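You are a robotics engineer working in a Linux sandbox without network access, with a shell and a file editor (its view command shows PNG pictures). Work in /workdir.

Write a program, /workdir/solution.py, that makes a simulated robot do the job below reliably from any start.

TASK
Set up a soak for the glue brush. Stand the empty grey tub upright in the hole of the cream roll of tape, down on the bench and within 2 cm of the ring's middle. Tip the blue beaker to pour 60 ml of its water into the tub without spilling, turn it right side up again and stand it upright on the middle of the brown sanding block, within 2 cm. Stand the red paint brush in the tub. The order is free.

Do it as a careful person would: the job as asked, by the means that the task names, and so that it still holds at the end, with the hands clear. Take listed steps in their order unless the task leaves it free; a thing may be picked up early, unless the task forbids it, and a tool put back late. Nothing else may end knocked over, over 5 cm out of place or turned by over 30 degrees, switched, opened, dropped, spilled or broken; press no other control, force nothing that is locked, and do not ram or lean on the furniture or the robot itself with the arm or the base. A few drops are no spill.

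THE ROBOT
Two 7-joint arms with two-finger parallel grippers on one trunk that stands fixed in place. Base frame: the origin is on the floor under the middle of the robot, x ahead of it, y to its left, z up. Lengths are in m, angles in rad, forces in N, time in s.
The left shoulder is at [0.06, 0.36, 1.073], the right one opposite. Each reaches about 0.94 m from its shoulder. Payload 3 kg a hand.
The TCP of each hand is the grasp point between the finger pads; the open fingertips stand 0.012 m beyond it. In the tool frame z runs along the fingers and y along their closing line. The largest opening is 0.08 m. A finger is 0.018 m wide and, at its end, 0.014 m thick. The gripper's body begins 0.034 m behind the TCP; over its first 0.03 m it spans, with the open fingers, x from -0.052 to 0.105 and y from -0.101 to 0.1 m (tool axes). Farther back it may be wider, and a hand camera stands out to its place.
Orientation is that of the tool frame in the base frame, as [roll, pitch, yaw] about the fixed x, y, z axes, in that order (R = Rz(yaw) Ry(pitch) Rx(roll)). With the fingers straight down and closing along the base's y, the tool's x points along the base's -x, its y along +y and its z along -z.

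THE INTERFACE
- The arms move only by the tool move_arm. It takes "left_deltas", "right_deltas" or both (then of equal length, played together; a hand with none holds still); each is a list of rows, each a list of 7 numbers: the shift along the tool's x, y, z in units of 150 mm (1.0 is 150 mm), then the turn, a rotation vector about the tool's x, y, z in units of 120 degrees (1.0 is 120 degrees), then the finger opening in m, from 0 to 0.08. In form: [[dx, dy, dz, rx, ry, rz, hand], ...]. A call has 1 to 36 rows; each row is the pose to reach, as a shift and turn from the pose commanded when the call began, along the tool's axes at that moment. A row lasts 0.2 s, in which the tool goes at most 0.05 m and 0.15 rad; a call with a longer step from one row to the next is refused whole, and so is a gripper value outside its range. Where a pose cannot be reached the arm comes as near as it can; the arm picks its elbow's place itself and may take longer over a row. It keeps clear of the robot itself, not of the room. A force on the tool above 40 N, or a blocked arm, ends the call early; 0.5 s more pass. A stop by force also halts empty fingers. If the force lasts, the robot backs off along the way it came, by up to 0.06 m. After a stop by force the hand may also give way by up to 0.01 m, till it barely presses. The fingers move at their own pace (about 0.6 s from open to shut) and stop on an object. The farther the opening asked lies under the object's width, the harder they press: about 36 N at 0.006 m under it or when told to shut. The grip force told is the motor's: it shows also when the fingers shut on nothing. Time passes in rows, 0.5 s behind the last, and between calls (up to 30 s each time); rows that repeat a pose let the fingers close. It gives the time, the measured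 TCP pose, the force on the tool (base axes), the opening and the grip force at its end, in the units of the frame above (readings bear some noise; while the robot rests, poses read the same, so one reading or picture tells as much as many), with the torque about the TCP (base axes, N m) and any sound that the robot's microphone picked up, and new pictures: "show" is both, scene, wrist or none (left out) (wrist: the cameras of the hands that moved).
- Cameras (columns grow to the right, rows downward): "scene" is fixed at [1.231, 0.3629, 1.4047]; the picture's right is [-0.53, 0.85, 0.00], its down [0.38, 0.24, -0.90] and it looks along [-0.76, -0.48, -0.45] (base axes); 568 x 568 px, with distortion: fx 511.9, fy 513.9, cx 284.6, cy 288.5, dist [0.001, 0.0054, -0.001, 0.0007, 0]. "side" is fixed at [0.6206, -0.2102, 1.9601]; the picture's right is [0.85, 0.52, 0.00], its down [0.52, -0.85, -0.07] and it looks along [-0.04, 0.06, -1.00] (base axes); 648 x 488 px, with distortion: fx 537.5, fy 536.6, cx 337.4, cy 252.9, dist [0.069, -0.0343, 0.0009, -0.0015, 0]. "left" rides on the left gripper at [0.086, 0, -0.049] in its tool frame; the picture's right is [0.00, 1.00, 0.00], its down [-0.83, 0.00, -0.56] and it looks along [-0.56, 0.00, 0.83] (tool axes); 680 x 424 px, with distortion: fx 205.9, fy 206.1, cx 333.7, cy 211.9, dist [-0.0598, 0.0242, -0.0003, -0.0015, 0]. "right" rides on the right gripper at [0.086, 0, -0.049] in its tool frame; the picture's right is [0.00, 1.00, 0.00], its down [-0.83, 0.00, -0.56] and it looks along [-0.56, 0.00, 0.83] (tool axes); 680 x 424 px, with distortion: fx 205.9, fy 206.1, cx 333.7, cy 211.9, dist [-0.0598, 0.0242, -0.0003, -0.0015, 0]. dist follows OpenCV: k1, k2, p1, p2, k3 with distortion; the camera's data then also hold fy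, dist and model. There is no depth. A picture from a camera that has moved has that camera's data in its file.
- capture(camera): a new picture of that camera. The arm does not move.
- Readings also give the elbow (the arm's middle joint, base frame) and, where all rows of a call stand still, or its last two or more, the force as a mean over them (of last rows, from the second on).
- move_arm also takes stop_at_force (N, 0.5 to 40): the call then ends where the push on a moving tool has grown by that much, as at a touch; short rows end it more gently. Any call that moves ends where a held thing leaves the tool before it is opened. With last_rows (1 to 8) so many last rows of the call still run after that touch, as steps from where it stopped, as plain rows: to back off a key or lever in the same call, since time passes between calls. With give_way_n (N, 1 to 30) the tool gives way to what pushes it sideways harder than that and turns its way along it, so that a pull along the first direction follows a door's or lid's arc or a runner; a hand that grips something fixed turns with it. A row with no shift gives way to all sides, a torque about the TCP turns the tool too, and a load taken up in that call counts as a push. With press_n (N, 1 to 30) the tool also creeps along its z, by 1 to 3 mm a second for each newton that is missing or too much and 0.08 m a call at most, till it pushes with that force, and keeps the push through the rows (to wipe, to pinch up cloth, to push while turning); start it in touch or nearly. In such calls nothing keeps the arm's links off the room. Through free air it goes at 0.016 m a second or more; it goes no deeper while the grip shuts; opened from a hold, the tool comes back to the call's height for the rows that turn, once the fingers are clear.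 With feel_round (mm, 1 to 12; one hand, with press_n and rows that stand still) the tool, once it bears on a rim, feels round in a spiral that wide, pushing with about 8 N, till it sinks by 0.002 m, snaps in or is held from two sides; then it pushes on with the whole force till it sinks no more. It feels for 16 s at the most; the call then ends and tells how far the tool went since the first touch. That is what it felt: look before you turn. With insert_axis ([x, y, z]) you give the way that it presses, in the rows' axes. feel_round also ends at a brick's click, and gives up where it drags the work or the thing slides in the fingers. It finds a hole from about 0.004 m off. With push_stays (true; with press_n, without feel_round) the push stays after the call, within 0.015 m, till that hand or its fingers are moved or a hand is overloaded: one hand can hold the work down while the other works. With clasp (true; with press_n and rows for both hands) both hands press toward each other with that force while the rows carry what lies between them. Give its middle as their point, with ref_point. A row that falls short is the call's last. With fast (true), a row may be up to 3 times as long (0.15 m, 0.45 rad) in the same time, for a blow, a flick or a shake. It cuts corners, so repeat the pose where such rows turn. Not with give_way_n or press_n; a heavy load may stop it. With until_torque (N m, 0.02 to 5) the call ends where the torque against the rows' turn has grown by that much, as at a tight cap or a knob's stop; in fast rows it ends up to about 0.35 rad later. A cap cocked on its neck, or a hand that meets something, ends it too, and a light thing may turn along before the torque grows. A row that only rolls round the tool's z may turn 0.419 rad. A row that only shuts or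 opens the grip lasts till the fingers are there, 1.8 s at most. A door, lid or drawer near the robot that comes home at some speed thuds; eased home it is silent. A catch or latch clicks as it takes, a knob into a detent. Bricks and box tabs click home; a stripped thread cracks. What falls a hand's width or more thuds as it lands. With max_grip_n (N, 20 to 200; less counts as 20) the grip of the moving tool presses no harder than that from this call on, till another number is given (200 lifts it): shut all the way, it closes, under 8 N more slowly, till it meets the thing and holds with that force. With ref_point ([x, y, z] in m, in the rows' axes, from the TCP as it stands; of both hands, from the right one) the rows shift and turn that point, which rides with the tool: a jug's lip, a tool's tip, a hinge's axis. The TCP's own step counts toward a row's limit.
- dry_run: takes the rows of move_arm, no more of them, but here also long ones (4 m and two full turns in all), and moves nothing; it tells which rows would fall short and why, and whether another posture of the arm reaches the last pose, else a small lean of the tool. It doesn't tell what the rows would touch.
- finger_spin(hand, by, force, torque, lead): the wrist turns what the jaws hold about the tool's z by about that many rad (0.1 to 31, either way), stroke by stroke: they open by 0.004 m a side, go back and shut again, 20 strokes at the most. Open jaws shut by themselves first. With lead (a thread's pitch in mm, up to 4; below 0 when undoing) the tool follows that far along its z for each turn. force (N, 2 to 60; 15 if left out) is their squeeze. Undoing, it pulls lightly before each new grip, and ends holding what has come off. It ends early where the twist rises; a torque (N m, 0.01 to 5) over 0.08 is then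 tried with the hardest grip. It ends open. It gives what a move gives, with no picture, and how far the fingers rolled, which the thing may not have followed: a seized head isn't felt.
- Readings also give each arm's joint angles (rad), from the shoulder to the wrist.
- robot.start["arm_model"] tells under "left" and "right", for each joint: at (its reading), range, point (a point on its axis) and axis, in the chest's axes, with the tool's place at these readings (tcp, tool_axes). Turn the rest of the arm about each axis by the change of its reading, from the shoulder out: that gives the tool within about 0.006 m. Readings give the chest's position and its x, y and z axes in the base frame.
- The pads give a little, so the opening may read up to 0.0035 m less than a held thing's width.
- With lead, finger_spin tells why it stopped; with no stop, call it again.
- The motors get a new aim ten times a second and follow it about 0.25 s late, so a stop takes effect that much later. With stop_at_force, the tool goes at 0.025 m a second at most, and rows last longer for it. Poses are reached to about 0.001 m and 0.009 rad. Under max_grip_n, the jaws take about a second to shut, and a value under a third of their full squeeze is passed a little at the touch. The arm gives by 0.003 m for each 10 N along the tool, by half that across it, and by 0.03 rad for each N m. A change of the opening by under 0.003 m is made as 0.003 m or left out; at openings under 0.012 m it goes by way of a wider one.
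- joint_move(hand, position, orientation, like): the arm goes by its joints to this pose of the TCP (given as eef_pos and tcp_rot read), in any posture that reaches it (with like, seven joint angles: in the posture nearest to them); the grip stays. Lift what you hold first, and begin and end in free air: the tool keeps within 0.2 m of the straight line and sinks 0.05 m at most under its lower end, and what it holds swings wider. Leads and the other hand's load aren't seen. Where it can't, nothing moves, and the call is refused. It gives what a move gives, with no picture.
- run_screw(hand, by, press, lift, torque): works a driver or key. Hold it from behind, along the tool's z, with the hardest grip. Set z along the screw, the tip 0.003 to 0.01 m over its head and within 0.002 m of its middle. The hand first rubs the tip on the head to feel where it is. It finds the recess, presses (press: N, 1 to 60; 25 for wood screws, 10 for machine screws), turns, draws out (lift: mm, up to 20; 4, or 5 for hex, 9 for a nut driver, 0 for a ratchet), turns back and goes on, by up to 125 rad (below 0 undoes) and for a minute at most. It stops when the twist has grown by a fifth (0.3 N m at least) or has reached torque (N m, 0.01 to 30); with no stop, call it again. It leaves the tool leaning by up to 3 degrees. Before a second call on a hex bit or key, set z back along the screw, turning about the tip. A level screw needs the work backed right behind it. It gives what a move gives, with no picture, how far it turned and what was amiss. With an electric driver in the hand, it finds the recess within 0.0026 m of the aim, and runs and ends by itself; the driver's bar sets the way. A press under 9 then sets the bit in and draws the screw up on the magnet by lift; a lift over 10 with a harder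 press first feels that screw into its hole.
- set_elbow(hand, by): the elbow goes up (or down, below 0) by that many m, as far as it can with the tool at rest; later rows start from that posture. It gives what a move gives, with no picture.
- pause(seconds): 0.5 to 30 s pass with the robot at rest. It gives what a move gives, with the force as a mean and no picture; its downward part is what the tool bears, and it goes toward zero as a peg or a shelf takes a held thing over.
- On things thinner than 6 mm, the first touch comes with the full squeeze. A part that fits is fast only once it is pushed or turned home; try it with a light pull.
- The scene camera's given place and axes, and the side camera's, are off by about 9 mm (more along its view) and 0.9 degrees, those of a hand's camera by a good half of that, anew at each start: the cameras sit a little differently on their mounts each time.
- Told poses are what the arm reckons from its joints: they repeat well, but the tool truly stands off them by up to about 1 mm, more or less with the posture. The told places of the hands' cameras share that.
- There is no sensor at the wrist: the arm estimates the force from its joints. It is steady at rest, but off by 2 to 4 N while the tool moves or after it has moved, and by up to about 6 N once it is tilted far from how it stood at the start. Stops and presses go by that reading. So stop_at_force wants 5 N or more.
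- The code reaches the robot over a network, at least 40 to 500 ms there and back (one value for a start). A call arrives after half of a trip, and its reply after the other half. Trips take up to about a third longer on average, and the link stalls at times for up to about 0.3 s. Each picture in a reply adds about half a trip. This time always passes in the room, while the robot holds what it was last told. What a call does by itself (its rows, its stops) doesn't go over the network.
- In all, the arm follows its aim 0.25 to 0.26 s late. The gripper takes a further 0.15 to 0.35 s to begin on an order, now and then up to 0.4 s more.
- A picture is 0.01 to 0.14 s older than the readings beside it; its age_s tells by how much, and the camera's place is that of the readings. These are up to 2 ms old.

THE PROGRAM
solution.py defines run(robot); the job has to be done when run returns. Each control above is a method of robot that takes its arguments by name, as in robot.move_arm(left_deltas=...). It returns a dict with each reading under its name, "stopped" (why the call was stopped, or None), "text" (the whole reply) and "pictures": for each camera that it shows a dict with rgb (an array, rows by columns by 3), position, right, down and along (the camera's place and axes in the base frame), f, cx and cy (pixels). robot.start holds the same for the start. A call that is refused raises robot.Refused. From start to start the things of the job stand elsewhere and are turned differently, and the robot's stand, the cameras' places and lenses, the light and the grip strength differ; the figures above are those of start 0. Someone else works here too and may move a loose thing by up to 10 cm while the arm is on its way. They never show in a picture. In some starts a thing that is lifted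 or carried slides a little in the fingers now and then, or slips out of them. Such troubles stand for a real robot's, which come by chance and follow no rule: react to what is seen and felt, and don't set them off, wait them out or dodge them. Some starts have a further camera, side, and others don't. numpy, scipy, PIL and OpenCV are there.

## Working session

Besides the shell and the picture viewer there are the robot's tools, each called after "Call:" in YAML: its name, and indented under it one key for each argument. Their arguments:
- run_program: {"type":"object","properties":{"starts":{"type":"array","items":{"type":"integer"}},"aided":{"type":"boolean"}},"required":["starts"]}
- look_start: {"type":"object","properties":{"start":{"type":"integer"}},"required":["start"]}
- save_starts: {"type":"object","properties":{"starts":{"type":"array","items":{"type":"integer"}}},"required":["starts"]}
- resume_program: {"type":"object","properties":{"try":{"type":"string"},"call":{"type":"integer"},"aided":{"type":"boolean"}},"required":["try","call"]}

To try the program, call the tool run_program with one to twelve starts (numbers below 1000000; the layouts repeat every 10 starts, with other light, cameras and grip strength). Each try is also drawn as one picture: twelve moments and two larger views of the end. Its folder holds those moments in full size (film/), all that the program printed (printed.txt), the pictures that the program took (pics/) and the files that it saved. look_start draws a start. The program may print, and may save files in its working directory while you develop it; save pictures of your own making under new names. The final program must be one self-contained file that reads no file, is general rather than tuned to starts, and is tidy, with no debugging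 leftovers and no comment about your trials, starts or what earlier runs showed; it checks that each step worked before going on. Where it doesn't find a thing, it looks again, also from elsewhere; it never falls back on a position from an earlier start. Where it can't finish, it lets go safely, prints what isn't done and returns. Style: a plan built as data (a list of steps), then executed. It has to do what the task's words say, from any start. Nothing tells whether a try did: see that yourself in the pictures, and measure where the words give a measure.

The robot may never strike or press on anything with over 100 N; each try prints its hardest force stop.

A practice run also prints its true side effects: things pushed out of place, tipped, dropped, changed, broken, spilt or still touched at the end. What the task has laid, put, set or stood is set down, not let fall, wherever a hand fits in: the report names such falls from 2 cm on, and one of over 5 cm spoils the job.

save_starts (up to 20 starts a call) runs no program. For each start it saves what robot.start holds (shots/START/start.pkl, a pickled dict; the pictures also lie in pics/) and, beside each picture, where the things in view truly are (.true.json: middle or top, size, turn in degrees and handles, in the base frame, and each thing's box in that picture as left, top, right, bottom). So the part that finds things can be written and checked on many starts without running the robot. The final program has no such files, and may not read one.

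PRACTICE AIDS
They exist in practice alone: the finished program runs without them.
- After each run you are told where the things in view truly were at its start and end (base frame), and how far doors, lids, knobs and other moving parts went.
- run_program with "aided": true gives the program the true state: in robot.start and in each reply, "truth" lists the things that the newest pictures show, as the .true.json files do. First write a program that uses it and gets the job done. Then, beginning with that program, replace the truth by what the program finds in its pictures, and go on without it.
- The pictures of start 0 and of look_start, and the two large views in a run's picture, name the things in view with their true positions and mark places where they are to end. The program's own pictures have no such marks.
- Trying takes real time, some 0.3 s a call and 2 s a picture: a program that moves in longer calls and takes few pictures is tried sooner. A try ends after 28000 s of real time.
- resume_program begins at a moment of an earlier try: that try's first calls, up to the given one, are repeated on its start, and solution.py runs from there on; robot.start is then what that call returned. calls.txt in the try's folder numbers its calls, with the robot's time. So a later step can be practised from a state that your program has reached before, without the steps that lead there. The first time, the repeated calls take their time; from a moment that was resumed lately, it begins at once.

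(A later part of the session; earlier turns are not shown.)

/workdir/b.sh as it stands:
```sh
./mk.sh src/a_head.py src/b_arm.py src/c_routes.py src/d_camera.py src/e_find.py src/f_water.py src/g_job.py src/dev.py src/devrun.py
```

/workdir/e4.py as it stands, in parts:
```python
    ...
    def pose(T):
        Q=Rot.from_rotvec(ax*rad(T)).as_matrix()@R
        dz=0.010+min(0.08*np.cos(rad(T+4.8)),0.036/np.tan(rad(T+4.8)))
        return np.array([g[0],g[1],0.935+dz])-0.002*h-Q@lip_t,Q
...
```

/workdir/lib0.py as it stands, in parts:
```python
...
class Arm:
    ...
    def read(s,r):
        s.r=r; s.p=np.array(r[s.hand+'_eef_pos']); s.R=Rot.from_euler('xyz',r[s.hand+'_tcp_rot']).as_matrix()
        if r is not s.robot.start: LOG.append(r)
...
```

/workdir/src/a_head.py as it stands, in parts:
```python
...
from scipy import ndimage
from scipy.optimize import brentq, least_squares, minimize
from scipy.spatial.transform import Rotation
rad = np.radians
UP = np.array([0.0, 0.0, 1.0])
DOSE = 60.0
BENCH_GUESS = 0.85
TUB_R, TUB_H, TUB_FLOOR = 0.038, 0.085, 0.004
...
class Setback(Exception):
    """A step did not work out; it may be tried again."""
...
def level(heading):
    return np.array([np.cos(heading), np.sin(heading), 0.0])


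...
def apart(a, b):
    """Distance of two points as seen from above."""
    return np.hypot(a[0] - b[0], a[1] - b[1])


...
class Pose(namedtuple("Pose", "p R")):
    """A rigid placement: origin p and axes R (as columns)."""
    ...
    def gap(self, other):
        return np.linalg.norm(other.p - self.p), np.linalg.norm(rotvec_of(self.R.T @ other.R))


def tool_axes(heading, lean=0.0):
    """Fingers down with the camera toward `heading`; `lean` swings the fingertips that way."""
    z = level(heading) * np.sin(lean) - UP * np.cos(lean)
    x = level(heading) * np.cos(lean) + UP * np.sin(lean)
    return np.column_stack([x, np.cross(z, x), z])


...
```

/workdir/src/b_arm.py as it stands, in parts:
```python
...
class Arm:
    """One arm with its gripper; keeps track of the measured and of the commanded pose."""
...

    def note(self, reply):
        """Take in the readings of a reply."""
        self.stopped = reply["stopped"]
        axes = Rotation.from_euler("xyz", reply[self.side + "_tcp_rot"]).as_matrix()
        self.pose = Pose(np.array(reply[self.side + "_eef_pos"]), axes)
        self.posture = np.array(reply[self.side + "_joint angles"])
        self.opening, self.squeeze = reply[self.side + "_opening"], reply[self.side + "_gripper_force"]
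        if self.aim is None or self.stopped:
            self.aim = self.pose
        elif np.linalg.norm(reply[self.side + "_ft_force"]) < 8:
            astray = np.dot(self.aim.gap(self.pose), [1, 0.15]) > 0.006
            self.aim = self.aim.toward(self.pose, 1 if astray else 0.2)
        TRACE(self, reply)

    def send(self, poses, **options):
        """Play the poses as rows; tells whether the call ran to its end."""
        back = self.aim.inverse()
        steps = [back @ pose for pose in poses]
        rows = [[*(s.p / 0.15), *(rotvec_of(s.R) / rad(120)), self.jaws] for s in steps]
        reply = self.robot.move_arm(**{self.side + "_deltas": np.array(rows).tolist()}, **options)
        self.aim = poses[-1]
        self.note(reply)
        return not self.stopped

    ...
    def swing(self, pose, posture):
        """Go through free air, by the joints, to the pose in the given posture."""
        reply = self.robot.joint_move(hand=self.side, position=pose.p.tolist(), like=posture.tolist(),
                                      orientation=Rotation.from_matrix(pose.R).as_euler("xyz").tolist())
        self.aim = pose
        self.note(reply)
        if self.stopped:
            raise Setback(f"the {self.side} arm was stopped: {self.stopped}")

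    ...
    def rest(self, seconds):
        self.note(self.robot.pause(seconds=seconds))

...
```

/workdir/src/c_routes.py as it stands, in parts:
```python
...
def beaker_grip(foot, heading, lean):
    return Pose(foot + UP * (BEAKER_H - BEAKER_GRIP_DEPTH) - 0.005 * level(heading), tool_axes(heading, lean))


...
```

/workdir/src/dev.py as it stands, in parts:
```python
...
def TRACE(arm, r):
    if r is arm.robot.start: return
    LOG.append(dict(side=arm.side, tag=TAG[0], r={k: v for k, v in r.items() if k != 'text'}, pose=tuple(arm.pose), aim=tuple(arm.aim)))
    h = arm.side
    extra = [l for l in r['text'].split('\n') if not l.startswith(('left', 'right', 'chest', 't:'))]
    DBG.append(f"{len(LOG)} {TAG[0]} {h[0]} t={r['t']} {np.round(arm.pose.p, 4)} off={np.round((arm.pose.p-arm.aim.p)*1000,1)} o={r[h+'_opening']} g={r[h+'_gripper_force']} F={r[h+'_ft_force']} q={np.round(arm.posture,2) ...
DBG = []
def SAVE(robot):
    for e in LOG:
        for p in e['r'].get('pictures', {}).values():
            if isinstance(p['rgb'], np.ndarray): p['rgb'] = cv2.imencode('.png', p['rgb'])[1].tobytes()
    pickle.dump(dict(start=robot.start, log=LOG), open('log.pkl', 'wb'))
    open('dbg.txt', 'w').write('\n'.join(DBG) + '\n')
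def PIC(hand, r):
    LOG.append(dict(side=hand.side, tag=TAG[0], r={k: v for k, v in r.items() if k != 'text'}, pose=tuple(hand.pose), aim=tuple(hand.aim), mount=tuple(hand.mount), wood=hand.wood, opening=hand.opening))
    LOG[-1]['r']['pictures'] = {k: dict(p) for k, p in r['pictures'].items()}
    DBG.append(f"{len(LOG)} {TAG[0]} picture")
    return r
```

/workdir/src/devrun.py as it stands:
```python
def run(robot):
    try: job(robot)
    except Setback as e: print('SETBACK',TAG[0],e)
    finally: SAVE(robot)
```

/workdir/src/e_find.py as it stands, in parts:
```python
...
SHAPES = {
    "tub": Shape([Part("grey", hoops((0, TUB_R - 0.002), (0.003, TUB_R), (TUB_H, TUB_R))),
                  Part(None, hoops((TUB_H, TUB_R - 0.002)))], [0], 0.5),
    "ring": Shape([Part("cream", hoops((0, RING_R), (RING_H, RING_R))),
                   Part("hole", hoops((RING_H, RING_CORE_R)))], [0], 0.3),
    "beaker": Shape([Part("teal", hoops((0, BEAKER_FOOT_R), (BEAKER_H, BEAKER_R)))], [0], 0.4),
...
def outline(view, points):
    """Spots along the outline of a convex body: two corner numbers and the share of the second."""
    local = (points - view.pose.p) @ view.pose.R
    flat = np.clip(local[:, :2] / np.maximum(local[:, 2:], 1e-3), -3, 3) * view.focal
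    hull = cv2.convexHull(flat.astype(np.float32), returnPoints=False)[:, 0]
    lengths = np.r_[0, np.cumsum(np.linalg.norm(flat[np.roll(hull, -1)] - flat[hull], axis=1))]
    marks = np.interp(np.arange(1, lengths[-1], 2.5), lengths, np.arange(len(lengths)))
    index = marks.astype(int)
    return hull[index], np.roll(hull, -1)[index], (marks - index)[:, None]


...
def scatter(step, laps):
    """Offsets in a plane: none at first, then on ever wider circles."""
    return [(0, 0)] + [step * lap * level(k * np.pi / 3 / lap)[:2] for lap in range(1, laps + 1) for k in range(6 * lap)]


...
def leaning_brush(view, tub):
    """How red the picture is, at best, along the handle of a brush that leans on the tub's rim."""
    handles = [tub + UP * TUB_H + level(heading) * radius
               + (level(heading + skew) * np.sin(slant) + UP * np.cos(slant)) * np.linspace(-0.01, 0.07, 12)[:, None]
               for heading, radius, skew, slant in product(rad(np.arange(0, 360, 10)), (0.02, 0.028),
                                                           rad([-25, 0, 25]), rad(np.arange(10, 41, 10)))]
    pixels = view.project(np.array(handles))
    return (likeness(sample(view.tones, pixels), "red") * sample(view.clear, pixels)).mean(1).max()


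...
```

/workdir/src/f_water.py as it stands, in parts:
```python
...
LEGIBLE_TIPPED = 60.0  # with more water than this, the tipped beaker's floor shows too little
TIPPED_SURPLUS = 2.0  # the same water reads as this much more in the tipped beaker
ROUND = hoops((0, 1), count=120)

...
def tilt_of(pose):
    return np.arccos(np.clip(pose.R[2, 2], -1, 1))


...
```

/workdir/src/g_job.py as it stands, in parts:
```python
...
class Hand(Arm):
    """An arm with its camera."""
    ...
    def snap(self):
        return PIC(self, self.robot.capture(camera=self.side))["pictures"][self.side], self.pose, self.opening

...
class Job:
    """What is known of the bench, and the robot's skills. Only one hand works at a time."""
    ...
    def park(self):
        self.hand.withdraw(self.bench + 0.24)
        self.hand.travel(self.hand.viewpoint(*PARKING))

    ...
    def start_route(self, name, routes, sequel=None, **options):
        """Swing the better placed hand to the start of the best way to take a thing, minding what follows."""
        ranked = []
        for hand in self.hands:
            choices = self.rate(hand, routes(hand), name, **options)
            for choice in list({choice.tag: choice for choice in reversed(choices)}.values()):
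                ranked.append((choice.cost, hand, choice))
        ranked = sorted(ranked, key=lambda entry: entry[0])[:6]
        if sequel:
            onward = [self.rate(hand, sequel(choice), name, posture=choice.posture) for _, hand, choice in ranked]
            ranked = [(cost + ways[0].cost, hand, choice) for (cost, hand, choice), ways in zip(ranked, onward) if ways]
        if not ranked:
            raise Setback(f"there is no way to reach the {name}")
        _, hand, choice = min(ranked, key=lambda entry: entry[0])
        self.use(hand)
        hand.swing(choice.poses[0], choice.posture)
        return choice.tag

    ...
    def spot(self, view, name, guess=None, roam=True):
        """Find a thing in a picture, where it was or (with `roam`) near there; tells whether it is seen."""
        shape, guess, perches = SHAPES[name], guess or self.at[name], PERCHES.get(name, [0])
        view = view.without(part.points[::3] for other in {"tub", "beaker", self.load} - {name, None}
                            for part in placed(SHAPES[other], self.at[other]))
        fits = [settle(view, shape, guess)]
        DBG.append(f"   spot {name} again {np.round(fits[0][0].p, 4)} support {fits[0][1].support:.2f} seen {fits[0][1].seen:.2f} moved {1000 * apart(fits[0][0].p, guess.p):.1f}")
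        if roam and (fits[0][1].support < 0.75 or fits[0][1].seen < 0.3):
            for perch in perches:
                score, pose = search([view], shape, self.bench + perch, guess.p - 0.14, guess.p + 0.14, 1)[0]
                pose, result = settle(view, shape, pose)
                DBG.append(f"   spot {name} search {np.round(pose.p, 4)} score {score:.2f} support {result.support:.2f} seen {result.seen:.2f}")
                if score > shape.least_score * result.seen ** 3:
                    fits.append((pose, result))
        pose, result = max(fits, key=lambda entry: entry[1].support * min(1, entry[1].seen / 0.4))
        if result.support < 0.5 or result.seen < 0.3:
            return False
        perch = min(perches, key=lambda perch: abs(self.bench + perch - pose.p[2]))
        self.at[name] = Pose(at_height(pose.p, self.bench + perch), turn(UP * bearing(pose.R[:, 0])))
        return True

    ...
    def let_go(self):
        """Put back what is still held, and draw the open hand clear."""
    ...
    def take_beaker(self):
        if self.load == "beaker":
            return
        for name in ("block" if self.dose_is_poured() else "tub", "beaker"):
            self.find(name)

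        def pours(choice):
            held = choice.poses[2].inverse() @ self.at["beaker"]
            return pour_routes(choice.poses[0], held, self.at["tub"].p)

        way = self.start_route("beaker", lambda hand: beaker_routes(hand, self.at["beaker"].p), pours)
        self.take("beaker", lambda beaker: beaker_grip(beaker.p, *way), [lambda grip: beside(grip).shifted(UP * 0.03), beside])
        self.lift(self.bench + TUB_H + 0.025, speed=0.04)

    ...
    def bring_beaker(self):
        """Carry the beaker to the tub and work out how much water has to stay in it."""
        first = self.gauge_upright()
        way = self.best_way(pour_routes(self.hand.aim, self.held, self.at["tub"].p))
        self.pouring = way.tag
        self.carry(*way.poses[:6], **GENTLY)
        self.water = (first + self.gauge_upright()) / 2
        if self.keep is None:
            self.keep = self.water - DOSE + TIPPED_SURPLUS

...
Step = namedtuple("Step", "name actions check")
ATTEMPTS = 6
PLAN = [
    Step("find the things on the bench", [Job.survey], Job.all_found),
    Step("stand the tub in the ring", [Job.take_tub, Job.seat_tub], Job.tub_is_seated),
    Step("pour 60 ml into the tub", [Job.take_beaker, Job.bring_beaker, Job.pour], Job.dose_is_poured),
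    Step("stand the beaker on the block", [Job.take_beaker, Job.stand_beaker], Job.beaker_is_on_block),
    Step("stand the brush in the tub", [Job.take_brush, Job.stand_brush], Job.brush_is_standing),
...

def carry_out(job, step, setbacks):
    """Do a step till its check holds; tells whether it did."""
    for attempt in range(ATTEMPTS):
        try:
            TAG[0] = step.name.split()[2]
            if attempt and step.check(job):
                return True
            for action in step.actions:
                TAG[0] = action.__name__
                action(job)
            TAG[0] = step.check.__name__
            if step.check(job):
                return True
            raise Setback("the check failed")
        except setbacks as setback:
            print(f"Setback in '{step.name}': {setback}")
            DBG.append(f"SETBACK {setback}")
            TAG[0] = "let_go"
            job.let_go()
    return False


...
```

```bash
cd /workdir; mkdir -p old; cp -r src old/src_a; python3 - <<'EOF'
import re
def edit(path, pairs):
    s=open(path).read()
    for a,b in pairs:
        assert s.count(a)==1,(path,a,s.count(a))
        s=s.replace(a,b)
    open(path,'w').write(s)
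s=open('src/g_job.py').read()
s=''.join(l for l in s.splitlines(True) if 'DBG.append' not in l and 'TAG[0]' not in l)
a=s.index("def carry_out(")
s=s[:a]+'''def carry_out(job, step):
    """Do a step till its check holds; tells whether it did."""
    for attempt in range(ATTEMPTS):
        try:
            if attempt and step.check(job):
                return True
            for action in step.actions:
                action(job)
            if step.check(job):
                return True
            raise Setback("the check failed")
        except Setback as setback:
            print(f"Setback in '{step.name}': {setback}")
            job.let_go()
    return False


def run(robot):
    job, undone = Job(robot), list(PLAN)
    try:
        while undone and carry_out(job, undone[0]):
            undone.pop(0)
        job.park()
    except Setback as setback:
        print(f"The hands could not be drawn clear: {setback}")
    if job.keep is not None:
        print(f"Poured {DOSE + job.keep - job.water:.0f} ml.")
    print("Not done: " + "; ".join(step.name for step in undone) if undone else "All done.")
'''
open('src/g_job.py','w').write(s)
edit('src/g_job.py',[
 ('PIC(self, self.robot.capture(camera=self.side))["pictures"]','self.call("capture", camera=self.side)["pictures"]'),
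 (' - DOSE + TIPPED_SURPLUS',' - DOSE'),
])
edit('src/f_water.py',[("TIPPED_SURPLUS = 2.0  # the same water reads as this much more in the tipped beaker\n","")])
edit('src/b_arm.py',[
 ("        TRACE(self, reply)\n",""),
 ('    def note(self, reply):','''    def call(self, control, **arguments):
        try:
            return getattr(self.robot, control)(**arguments)
        except self.robot.Refused as refusal:
            raise Setback(f"{control} was refused: {refusal}") from refusal

    def note(self, reply):'''),
 ('self.robot.move_arm(**{','self.call("move_arm", **{'),
 ('''self.robot.joint_move(hand=self.side, position=pose.p.tolist(), like=posture.tolist(),
                                      orientation''','''self.call("joint_move", hand=self.side, position=pose.p.tolist(), like=posture.tolist(),
                          orientation'''),
 ('self.robot.pause(seconds=seconds)','self.call("pause", seconds=seconds)'),
])
edit('src/e_find.py',[
 ('''np.interp(np.arange(1, lengths[-1], 2.5), lengths, np.arange(len(lengths)))
    index = marks.astype(int)
    return hull[index], np.roll(hull, -1)[index], (marks - index)[:, None]''',
  '''np.interp(np.arange(1, max(2, lengths[-1]), 2.5), lengths, np.arange(len(lengths)))
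    index = marks.astype(int) % len(hull)
    return hull[index], np.roll(hull, -1)[index], marks[:, None] % 1'''),
])
EOF
cat src/a_head.py src/b_arm.py src/c_routes.py src/d_camera.py src/e_find.py src/f_water.py src/g_job.py > /tmp/f.py
awk 'length>115{print FILENAME": "FNR": "length}' src/[a-g]_*.py
python3 - <<'EOF'
import ast,re,collections
s=open('/tmp/f.py').read(); t=ast.parse(s)
names=[]
for n in ast.walk(t):
    if isinstance(n,(ast.FunctionDef,ast.ClassDef)): names.append(n.name)
    if isinstance(n,ast.Name) and isinstance(n.ctx,ast.Store): names.append(n.id)
    if isinstance(n,ast.alias): names.append(n.asname or n.name)
    if isinstance(n,ast.Attribute) and isinstance(n.ctx,ast.Store): names.append(n.attr)
    if isinstance(n,ast.arg): names.append(n.arg)
for n in sorted(set(names)):
    if len(re.findall(r'\b'+n+r'\b',s))<2: print('unused',n)
# locals unused
for f in ast.walk(t):
    if isinstance(f,ast.FunctionDef):
        st={n.id for n in ast.walk(f) if isinstance(n,ast.Name) and isinstance(n.ctx,ast.Store)}|{a.arg for a in f.args.args}
        ld={n.id for n in ast.walk(f) if isinstance(n,ast.Name) and isinstance(n.ctx,ast.Load)}
        if st-ld-{'_','self'}: print(f.name,st-ld-{'_','self'})
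EOF
cat src/g_job.py | sed -n 1,60p
```

```text
src/e_find.py: 192: 121
src/e_find.py: 207: 117
src/g_job.py: 27: 117
src/g_job.py: 87: 120
src/g_job.py: 289: 127
unused __matmul__
unused minimize
# ---------------------------------------------------------------- the job

# For the left hand, mirrored for the right: x, y, height over the bench, heading and lean in degrees.
VIEWPOINTS = [(0.62, 0.28, 0.28, 0, 0), (0.64, 0.42, 0.20, -50, 0), (0.70, 0.28, 0.19, 0, 30),
              (0.62, 0.10, 0.20, 50, 0), (0.66, 0.05, 0.25, 0, 10)]
PARKING = (0.50, 0.45, 0.30, 0, 0)
WORK_AREA = (0.42, -0.75), (1.0, 0.65)
POSTS = {"tub": (TUB_R, TUB_H), "ring": (RING_R, RING_H), "beaker": (BEAKER_R, BEAKER_H), "block": (0.06, 0.03)}
PERCHES = {"tub": [0, RING_H], "beaker": [0, BLOCK_SIZE[2]]}
BRUSH_JAWS = 0.045
GENTLY = dict(speed=0.08, spin=0.35)


class Hand(Arm):
    """An arm with its camera."""

    mount, wood = Pose(np.zeros(3), np.eye(3)), np.zeros(3)

    def snap(self):
        return self.call("capture", camera=self.side)["pictures"][self.side], self.pose, self.opening

    def look(self):
        return View(*self.snap(), self.mount, self.wood)

    def viewpoint(self, x, y, height, heading, lean):
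        side = np.sign(self.shoulder[1])
        return Pose(np.array([x, side * y, BENCH_GUESS + height]), tool_axes(np.pi + side * rad(heading), rad(lean)))

    def sweep(self, shift):
        """Look over this side of the bench and calibrate the camera; gives the views and the bench's height."""
        shots = []
        for number, viewpoint in enumerate(VIEWPOINTS):
            (self.move if number else self.travel)(self.viewpoint(*viewpoint).shifted(shift))
            shots.append(self.snap())
        views = [View(*shot, Hand.mount, Hand.wood) for shot in shots]
        self.mount, bench = calibrate(views)
        self.wood = wood_tone(views, bench)
        return [View(*shot, self.mount, self.wood) for shot in shots], bench

    def withdraw(self, height):
        """Draw the fingers back and rise to a height, where they are lower."""
        if self.pose.p[2] < height - 0.03:
            back = backed_off(self.aim)
            self.glide(back, speed=0.05)
            self.glide(back.shifted(UP * max(0, height - back.p[2])))


class Job:
    """What is known of the bench, and the robot's skills. Only one hand works at a time."""

    def __init__(self, robot):
        self.hands = [Hand(robot, "left"), Hand(robot, "right")]
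        self.hand = self.hands[1]
        self.bench, self.sweeps = BENCH_GUESS, 0
        self.at = {}
        self.load = self.held = self.origin = self.trail = None
        self.water = self.keep = self.pouring = None

    # ---- getting about
```

```bash
cd /workdir; python3 - <<'EOF'
def edit(path, pairs):
    s=open(path).read()
    for a,b in pairs:
        assert s.count(a)==1,(path,a,s.count(a))
        s=s.replace(a,b)
    open(path,'w').write(s)
edit('src/a_head.py',[("brentq, least_squares, minimize","brentq, least_squares")])
edit('src/e_find.py',[
('''    return [(0, 0)] + [step * lap * level(k * np.pi / 3 / lap)[:2] for lap in range(1, laps + 1) for k in range(6 * lap)]''',
'''    return [(0, 0)] + [step * lap * level(k * np.pi / 3 / lap)[:2]
                       for lap in range(1, laps + 1) for k in range(6 * lap)]'''),
('''    handles = [tub + UP * TUB_H + level(heading) * radius
               + (level(heading + skew) * np.sin(slant) + UP * np.cos(slant)) * np.linspace(-0.01, 0.07, 12)[:, None]
''','''    lengths = np.linspace(-0.01, 0.07, 12)[:, None]
    handles = [tub + UP * TUB_H + level(heading) * radius
               + (level(heading + skew) * np.sin(slant) + UP * np.cos(slant)) * lengths
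''')])
edit('src/g_job.py',[
('''        side = np.sign(self.shoulder[1])
        return Pose(np.array([x, side * y, BENCH_GUESS + height]), tool_axes(np.pi + side * rad(heading), rad(lean)))''',
'''        side = np.sign(self.shoulder[1])
        axes = tool_axes(np.pi + side * rad(heading), rad(lean))
        return Pose(np.array([x, side * y, BENCH_GUESS + height]), axes)'''),
('''            ranked = [(cost + ways[0].cost, hand, choice) for (cost, hand, choice), ways in zip(ranked, onward) if ways]''',
'''            ranked = [(cost + ways[0].cost, hand, choice)
                      for (cost, hand, choice), ways in zip(ranked, onward) if ways]'''),
('''beaker_grip(beaker.p, *way), [lambda grip: beside''','''beaker_grip(beaker.p, *way),
                  [lambda grip: beside'''),
])
d=open('src/dev.py').read()
d+='''
_note = Arm.note
def note(self, r): _note(self, r); TRACE(self, r)
Arm.note = note
Hand.snap = lambda self: (PIC(self, self.call("capture", camera=self.side))["pictures"][self.side], self.pose, self.opening)
def tagged(f):
    def g(job):
        TAG[0] = f.__name__
        try: return f(job)
        except Setback as e:
            DBG.append(f"SETBACK {e}"); TAG[0] = 'let_go'; raise
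    return g
PLAN[:] = [Step(s.name, [tagged(a) for a in s.actions], tagged(s.check)) for s in PLAN]
def logged(name, text):
    f = globals()[name]
    def g(*a, **k):
        r = f(*a, **k); DBG.append('   ' + text(r, *a)); return r
    globals()[name] = g
def name_of(shape): return [n for n, s in SHAPES.items() if s is shape][0]
logged('settle', lambda r, v, s, p: f"spot {name_of(s)} {np.round(r[0].p, 4)} support {r[1].support:.2f} seen {r[1].seen:.2f} moved {1000 * apart(r[0].p, p.p):.1f}")
logged('search', lambda r, v, s, *a: f"search {name_of(s)} " + ' '.join(f"{sc:.2f}@{np.round(p.p, 3)}" for sc, p in r))
logged('track', lambda r, v, s, h, _: f"watch {name_of(s)} {np.round(r[0].p * 1000, 1)} turn {np.degrees(h.gap(r[0])[1]):.1f} support {r[1].support:.2f}")
logged('read_water', lambda r, v, h, *a: f"gauge V {r[1]:.1f} tilt {np.degrees(tilt_of(v.tool @ h)):.1f} turn {np.degrees(h.gap(r[0])[1]):.1f} evidence {np.round(r[2], 2)}")
logged('leaning_brush', lambda r, *a: f"leaning {r:.2f}")
_run = run
def run(robot):
    try: _run(robot)
    finally: SAVE(robot)
'''
open('src/dev.py','w').write(d)
open('b.sh','w').write('./mk.sh src/[a-g]_*.py src/dev.py\n')
open('final.sh','w').write('./mk.sh src/[a-g]_*.py\n')
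EOF
rm src/devrun.py src/g_job.old; chmod +x final.sh; ./b.sh; sed -n 60,330p src/g_job.py
```

```text
built 1474 lines
    # ---- getting about

    def park(self):
        self.hand.withdraw(self.bench + 0.24)
        self.hand.travel(self.hand.viewpoint(*PARKING))

    def use(self, hand):
        """Get a hand ready for a swing through free air, with the other out of its way."""
        if hand is not self.hand:
            self.park()
        self.hand = hand
        hand.withdraw(self.bench + 0.2)

    def rate(self, hand, routes, ignored, **options):
        posts = [(*self.at[name].p[:2], radius, self.at[name].p[2] + height)
                 for name, (radius, height) in POSTS.items() if name != ignored]
        return rate_routes(hand.chain, routes, posts, self.bench, **options)

    def start_route(self, name, routes, sequel=None, **options):
        """Swing the better placed hand to the start of the best way to take a thing, minding what follows."""
        ranked = []
        for hand in self.hands:
            choices = self.rate(hand, routes(hand), name, **options)
            for choice in list({choice.tag: choice for choice in reversed(choices)}.values()):
                ranked.append((choice.cost, hand, choice))
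        ranked = sorted(ranked, key=lambda entry: entry[0])[:6]
        if sequel:
            onward = [self.rate(hand, sequel(choice), name, posture=choice.posture) for _, hand, choice in ranked]
            ranked = [(cost + ways[0].cost, hand, choice)
                      for (cost, hand, choice), ways in zip(ranked, onward) if ways]
        if not ranked:
            raise Setback(f"there is no way to reach the {name}")
        _, hand, choice = min(ranked, key=lambda entry: entry[0])
        self.use(hand)
        hand.swing(choice.poses[0], choice.posture)
        return choice.tag

    def best_way(self, routes):
        """The best of some ways to go on with the held thing."""
        ways = self.rate(self.hand, routes, self.load, posture=self.hand.posture)
        if not ways:
            raise Setback(f"there is no way to go on with the {self.load}")
        return ways[0]

    # ---- seeing

    def sweep(self):
        """Search the whole bench, each time from slightly different places; gives likely poses of each thing."""
        views, heights = [], []
        shift = 0.02 * min(self.sweeps, 1) * level(2.4 * self.sweeps)
        self.sweeps += 1
        for hand in self.hands:
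            self.use(hand)
            seen, height = hand.sweep(shift)
            views, heights = views + seen, heights + [height]
        self.bench = np.mean(heights)
        return {name: search(views, shape, self.bench, *WORK_AREA) for name, shape in SHAPES.items()}

    def survey(self):
        self.at = {name: found[0][1] for name, found in self.sweep().items() if found[0][0] > 0.15}

    def all_found(self):
        return len(self.at) == len(SHAPES)

    def spot(self, view, name, guess=None, roam=True):
        """Find a thing in a picture, where it was or (with `roam`) near there; tells whether it is seen."""
        shape, guess, perches = SHAPES[name], guess or self.at[name], PERCHES.get(name, [0])
        view = view.without(part.points[::3] for other in {"tub", "beaker", self.load} - {name, None}
                            for part in placed(SHAPES[other], self.at[other]))
        fits = [settle(view, shape, guess)]
        if roam and (fits[0][1].support < 0.75 or fits[0][1].seen < 0.3):
            for perch in perches:
                score, pose = search([view], shape, self.bench + perch, guess.p - 0.14, guess.p + 0.14, 1)[0]
                pose, result = settle(view, shape, pose)
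                if score > shape.least_score * result.seen ** 3:
                    fits.append((pose, result))
        pose, result = max(fits, key=lambda entry: entry[1].support * min(1, entry[1].seen / 0.4))
        if result.support < 0.5 or result.seen < 0.3:
            return False
        perch = min(perches, key=lambda perch: abs(self.bench + perch - pose.p[2]))
        self.at[name] = Pose(at_height(pose.p, self.bench + perch), turn(UP * bearing(pose.R[:, 0])))
        return True

    def look_down_on(self, spot, height=0.2, turned=0.0):
        hand = min(self.hands, key=lambda hand: apart(hand.shoulder, spot))
        heading, reach = hand.outward(spot), np.clip(apart(hand.shoulder, spot), 0.45, 0.72)
        self.use(hand)
        hand.travel(Pose(at_height(hand.shoulder + reach * level(heading), self.bench + height),
                         tool_axes(heading + np.pi + turned)))
        return hand.look()

    def find(self, name):
        """Look for a thing from above; failing that, from another side and then all over the bench."""
        if any(self.spot(self.look_down_on(self.at[name].p, *view), name) for view in [(0.2, 0), (0.27, 0.7)]):
            return
        if not any(self.spot(self.look_down_on(guess.p), name, guess) for _, guess in self.sweep()[name]):
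            raise Setback(f"the {name} is nowhere to be seen")

    def follow(self, view, name):
        """See that a thing is still where the hand is going, and correct its place."""
        if not self.spot(view, name, roam=False):
            raise Setback(f"the {name} is no longer where it was")

    # ---- holding

    def take(self, name, grip, stations):
        """Close in on a thing, looking at it from each station, and grip it."""
        hand = self.hand
        self.follow(hand.look(), name)
        for station in stations:
            hand.move(station(grip(self.at[name])))
            self.follow(hand.look(), name)
        hand.jaws = BRUSH_JAWS if name == "brush" else OPEN
        goal = grip(self.at[name])
        hand.move(stations[-1](goal), hold=0.2)
        if not hand.glide(goal, stop_at_force=8) and hand.pose.gap(goal)[0] > 0.003:
            raise Setback(f"the fingers met something on their way to the {name}")
        hand.grip(0.0)
        held = hand.pose.inverse() @ self.at[name]
        self.load, self.held = name, Pose(held.p * [1, 0, 1], held.R)
        self.origin, self.trail = self.at[name], []
        self.watch()

    def holds(self):
        hold = HOLDS.get(self.load)
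        return hold and hold.narrowest < self.hand.opening < hold.widest and self.hand.squeeze > 5

    def watch(self):
        """See how the held thing lies in the fingers by now; gives the view."""
        view, hold = self.hand.look(), HOLDS[self.load]
        held, result = track(view, SHAPES[self.load], self.held, hold)
        if not self.holds() or result.support < hold.support - 0.13:
            raise Setback(f"the {self.load} does not lie in the fingers as it should")
        self.held = held
        self.at[self.load] = self.hand.pose @ held
        return view

    def carry(self, *poses, **options):
        self.hand.move(*poses, **options)
        self.trail += poses

    def lift(self, height, **options):
        """Raise the held thing to a height; a grip in which it has sunk is not good for carrying."""
        self.carry(self.hand.aim.shifted(UP * (height - self.origin.p[2])), **options)
        self.watch()
        if self.at[self.load].p[2] < height - 0.01:
            raise Setback(f"the {self.load} has slid down in the fingers")

    def tool_for(self, goal):
        return goal @ self.held.inverse()

    def lower(self, goal, force):
        """Lower the held thing till it is borne; gives its height over the goal."""
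        down = self.tool_for(goal)
        if self.hand.pose.p[2] > down.p[2] + 0.05:
            self.hand.glide(down.shifted(UP * 0.04), **GENTLY)
        if self.hand.glide(down.shifted(UP * 0.008), stop_at_force=force):
            self.hand.glide(down.shifted(-UP * 0.003), speed=0.012, stop_at_force=force)
        self.at[self.load] = self.hand.pose @ self.held
        return self.at[self.load].p[2] - goal.p[2]

    def release(self, opening=OPEN):
        self.load = None
        self.hand.grip(opening)
        self.hand.withdraw(self.bench + 0.2)

    def let_go(self):
        """Put back what is still held, and draw the open hand clear."""
        if self.holds():
            if self.trail:
                self.hand.glide(*reversed(self.trail), **GENTLY)
            self.lower(self.origin, 8)
        elif self.load:
            self.at[self.load] = Pose(at_height(self.hand.pose.p, self.bench), self.origin.R)
        self.release()

    # ---- the tub

    def take_tub(self):
        self.find("ring")
        self.find("tub")
        way = self.start_route("tub", lambda hand: tub_routes(hand, self.at["tub"].p, self.at["ring"].p))
        self.take("tub", lambda tub: tub_grip(tub.p, *way),
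                  [lambda grip: grip.shifted(UP * 0.075), lambda grip: grip.shifted(UP * 0.042)])

    def seat_tub(self):
        start, ring = self.origin.p, self.at["ring"].p
        path = np.linspace(start, ring, 20)
        height = 0.035 + max(self.at[name].p[2] + top for name, (radius, top) in POSTS.items() if name != "tub"
                            and min(apart(self.at[name].p, point) for point in path) < radius + TUB_R + 0.02)

        def over(spot, z):
            return Pose(at_height(spot, z), self.origin.R)

        self.lift(height, speed=0.05)
        self.carry(self.tool_for(over(ring, height)), speed=0.1)
        for nudge in (0, 0.0025, -0.0025):
            self.follow(self.watch(), "ring")
            self.hand.move(self.tool_for(over(self.at["ring"].p, self.bench + RING_H + 0.007)), stop_at_force=10)
            self.follow(self.watch(), "ring")
            spot = self.at["ring"].p + nudge * unit(self.hand.pose.R[:, 0] * [1, 1, 0])
            left = self.lower(over(spot, self.bench), 20)
            if 0.004 < left < RING_H - 0.007:
                self.watch()
                spot = self.at["tub"].p
                left = self.lower(over(spot, self.bench), 20)
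            if left < 0.005:
                self.at["tub"] = over(spot, self.bench)
                return self.release()
            self.hand.move(self.hand.pose.shifted(UP * (RING_H + 0.012 - left)), speed=0.04)
        raise Setback("the tub does not go into the ring")

    def tub_is_seated(self):
        self.find("tub")
        self.find("ring")
        tub, ring = self.at["tub"].p, self.at["ring"].p
        return apart(tub, ring) < 0.008 and tub[2] < self.bench + 0.01

    # ---- the beaker

    def take_beaker(self):
        if self.load == "beaker":
            return
        for name in ("block" if self.dose_is_poured() else "tub", "beaker"):
            self.find(name)

        def pours(choice):
            held = choice.poses[2].inverse() @ self.at["beaker"]
            return pour_routes(choice.poses[0], held, self.at["tub"].p)

        way = self.start_route("beaker", lambda hand: beaker_routes(hand, self.at["beaker"].p), pours)
        self.take("beaker", lambda beaker: beaker_grip(beaker.p, *way),
                  [lambda grip: beside(grip).shifted(UP * 0.03), beside])
        self.lift(self.bench + TUB_H + 0.025, speed=0.04)

    def gauge(self, least=5.0, most=150.0):
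        """The ml of water in the held beaker, or None if unclear; the surface also shows a turn in the fingers."""
        view = self.watch()
        held, volume, evidence = read_water(view, self.held, least, most)
        if held.gap(self.held)[1] > rad(4):
            held = track(view, SHAPES["beaker"], held, HOLDS["beaker"])[0]
            held, volume, evidence = read_water(view, held, least, most)
        if evidence.min() < 0.25:
            return None
        if held.gap(self.held)[1] > rad(4):
            self.held, self.at["beaker"] = held, self.hand.pose @ held
        return volume

    def gauge_upright(self):
        """Let the water come to rest and read it, with the beaker held level."""
        for wait in (1, 6, 6, 6):
            self.hand.rest(wait)
            volume, beaker = self.gauge(), self.at["beaker"]
            if tilt_of(beaker) > rad(3):
                self.hand.move(self.tool_for(Pose(beaker.p, levelled(beaker.R))), **GENTLY)
            elif volume:
                return volume
        raise Setback("the water's level is not to be seen")

    def tip(self, tilt, spin=0.3, hold=0.0):
        """Bring the beaker to a tilt, its lip staying over the tub."""
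        heading, skew = self.pouring
        lipped = with_lip(self.held, skew)
        now = tilt_of(self.hand.aim @ lipped)
        tilts = np.linspace(now, tilt, 2 + int(abs(tilt - now) / rad(5)))[1:]
        self.hand.move(*[tipped_beaker(self.at["tub"].p, heading, t) @ lipped.inverse() for t in tilts],
                       speed=0.08, spin=spin, hold=hold)

    def bring_beaker(self):
        """Carry the beaker to the tub and work out how much water has to stay in it."""
        first = self.gauge_upright()
```

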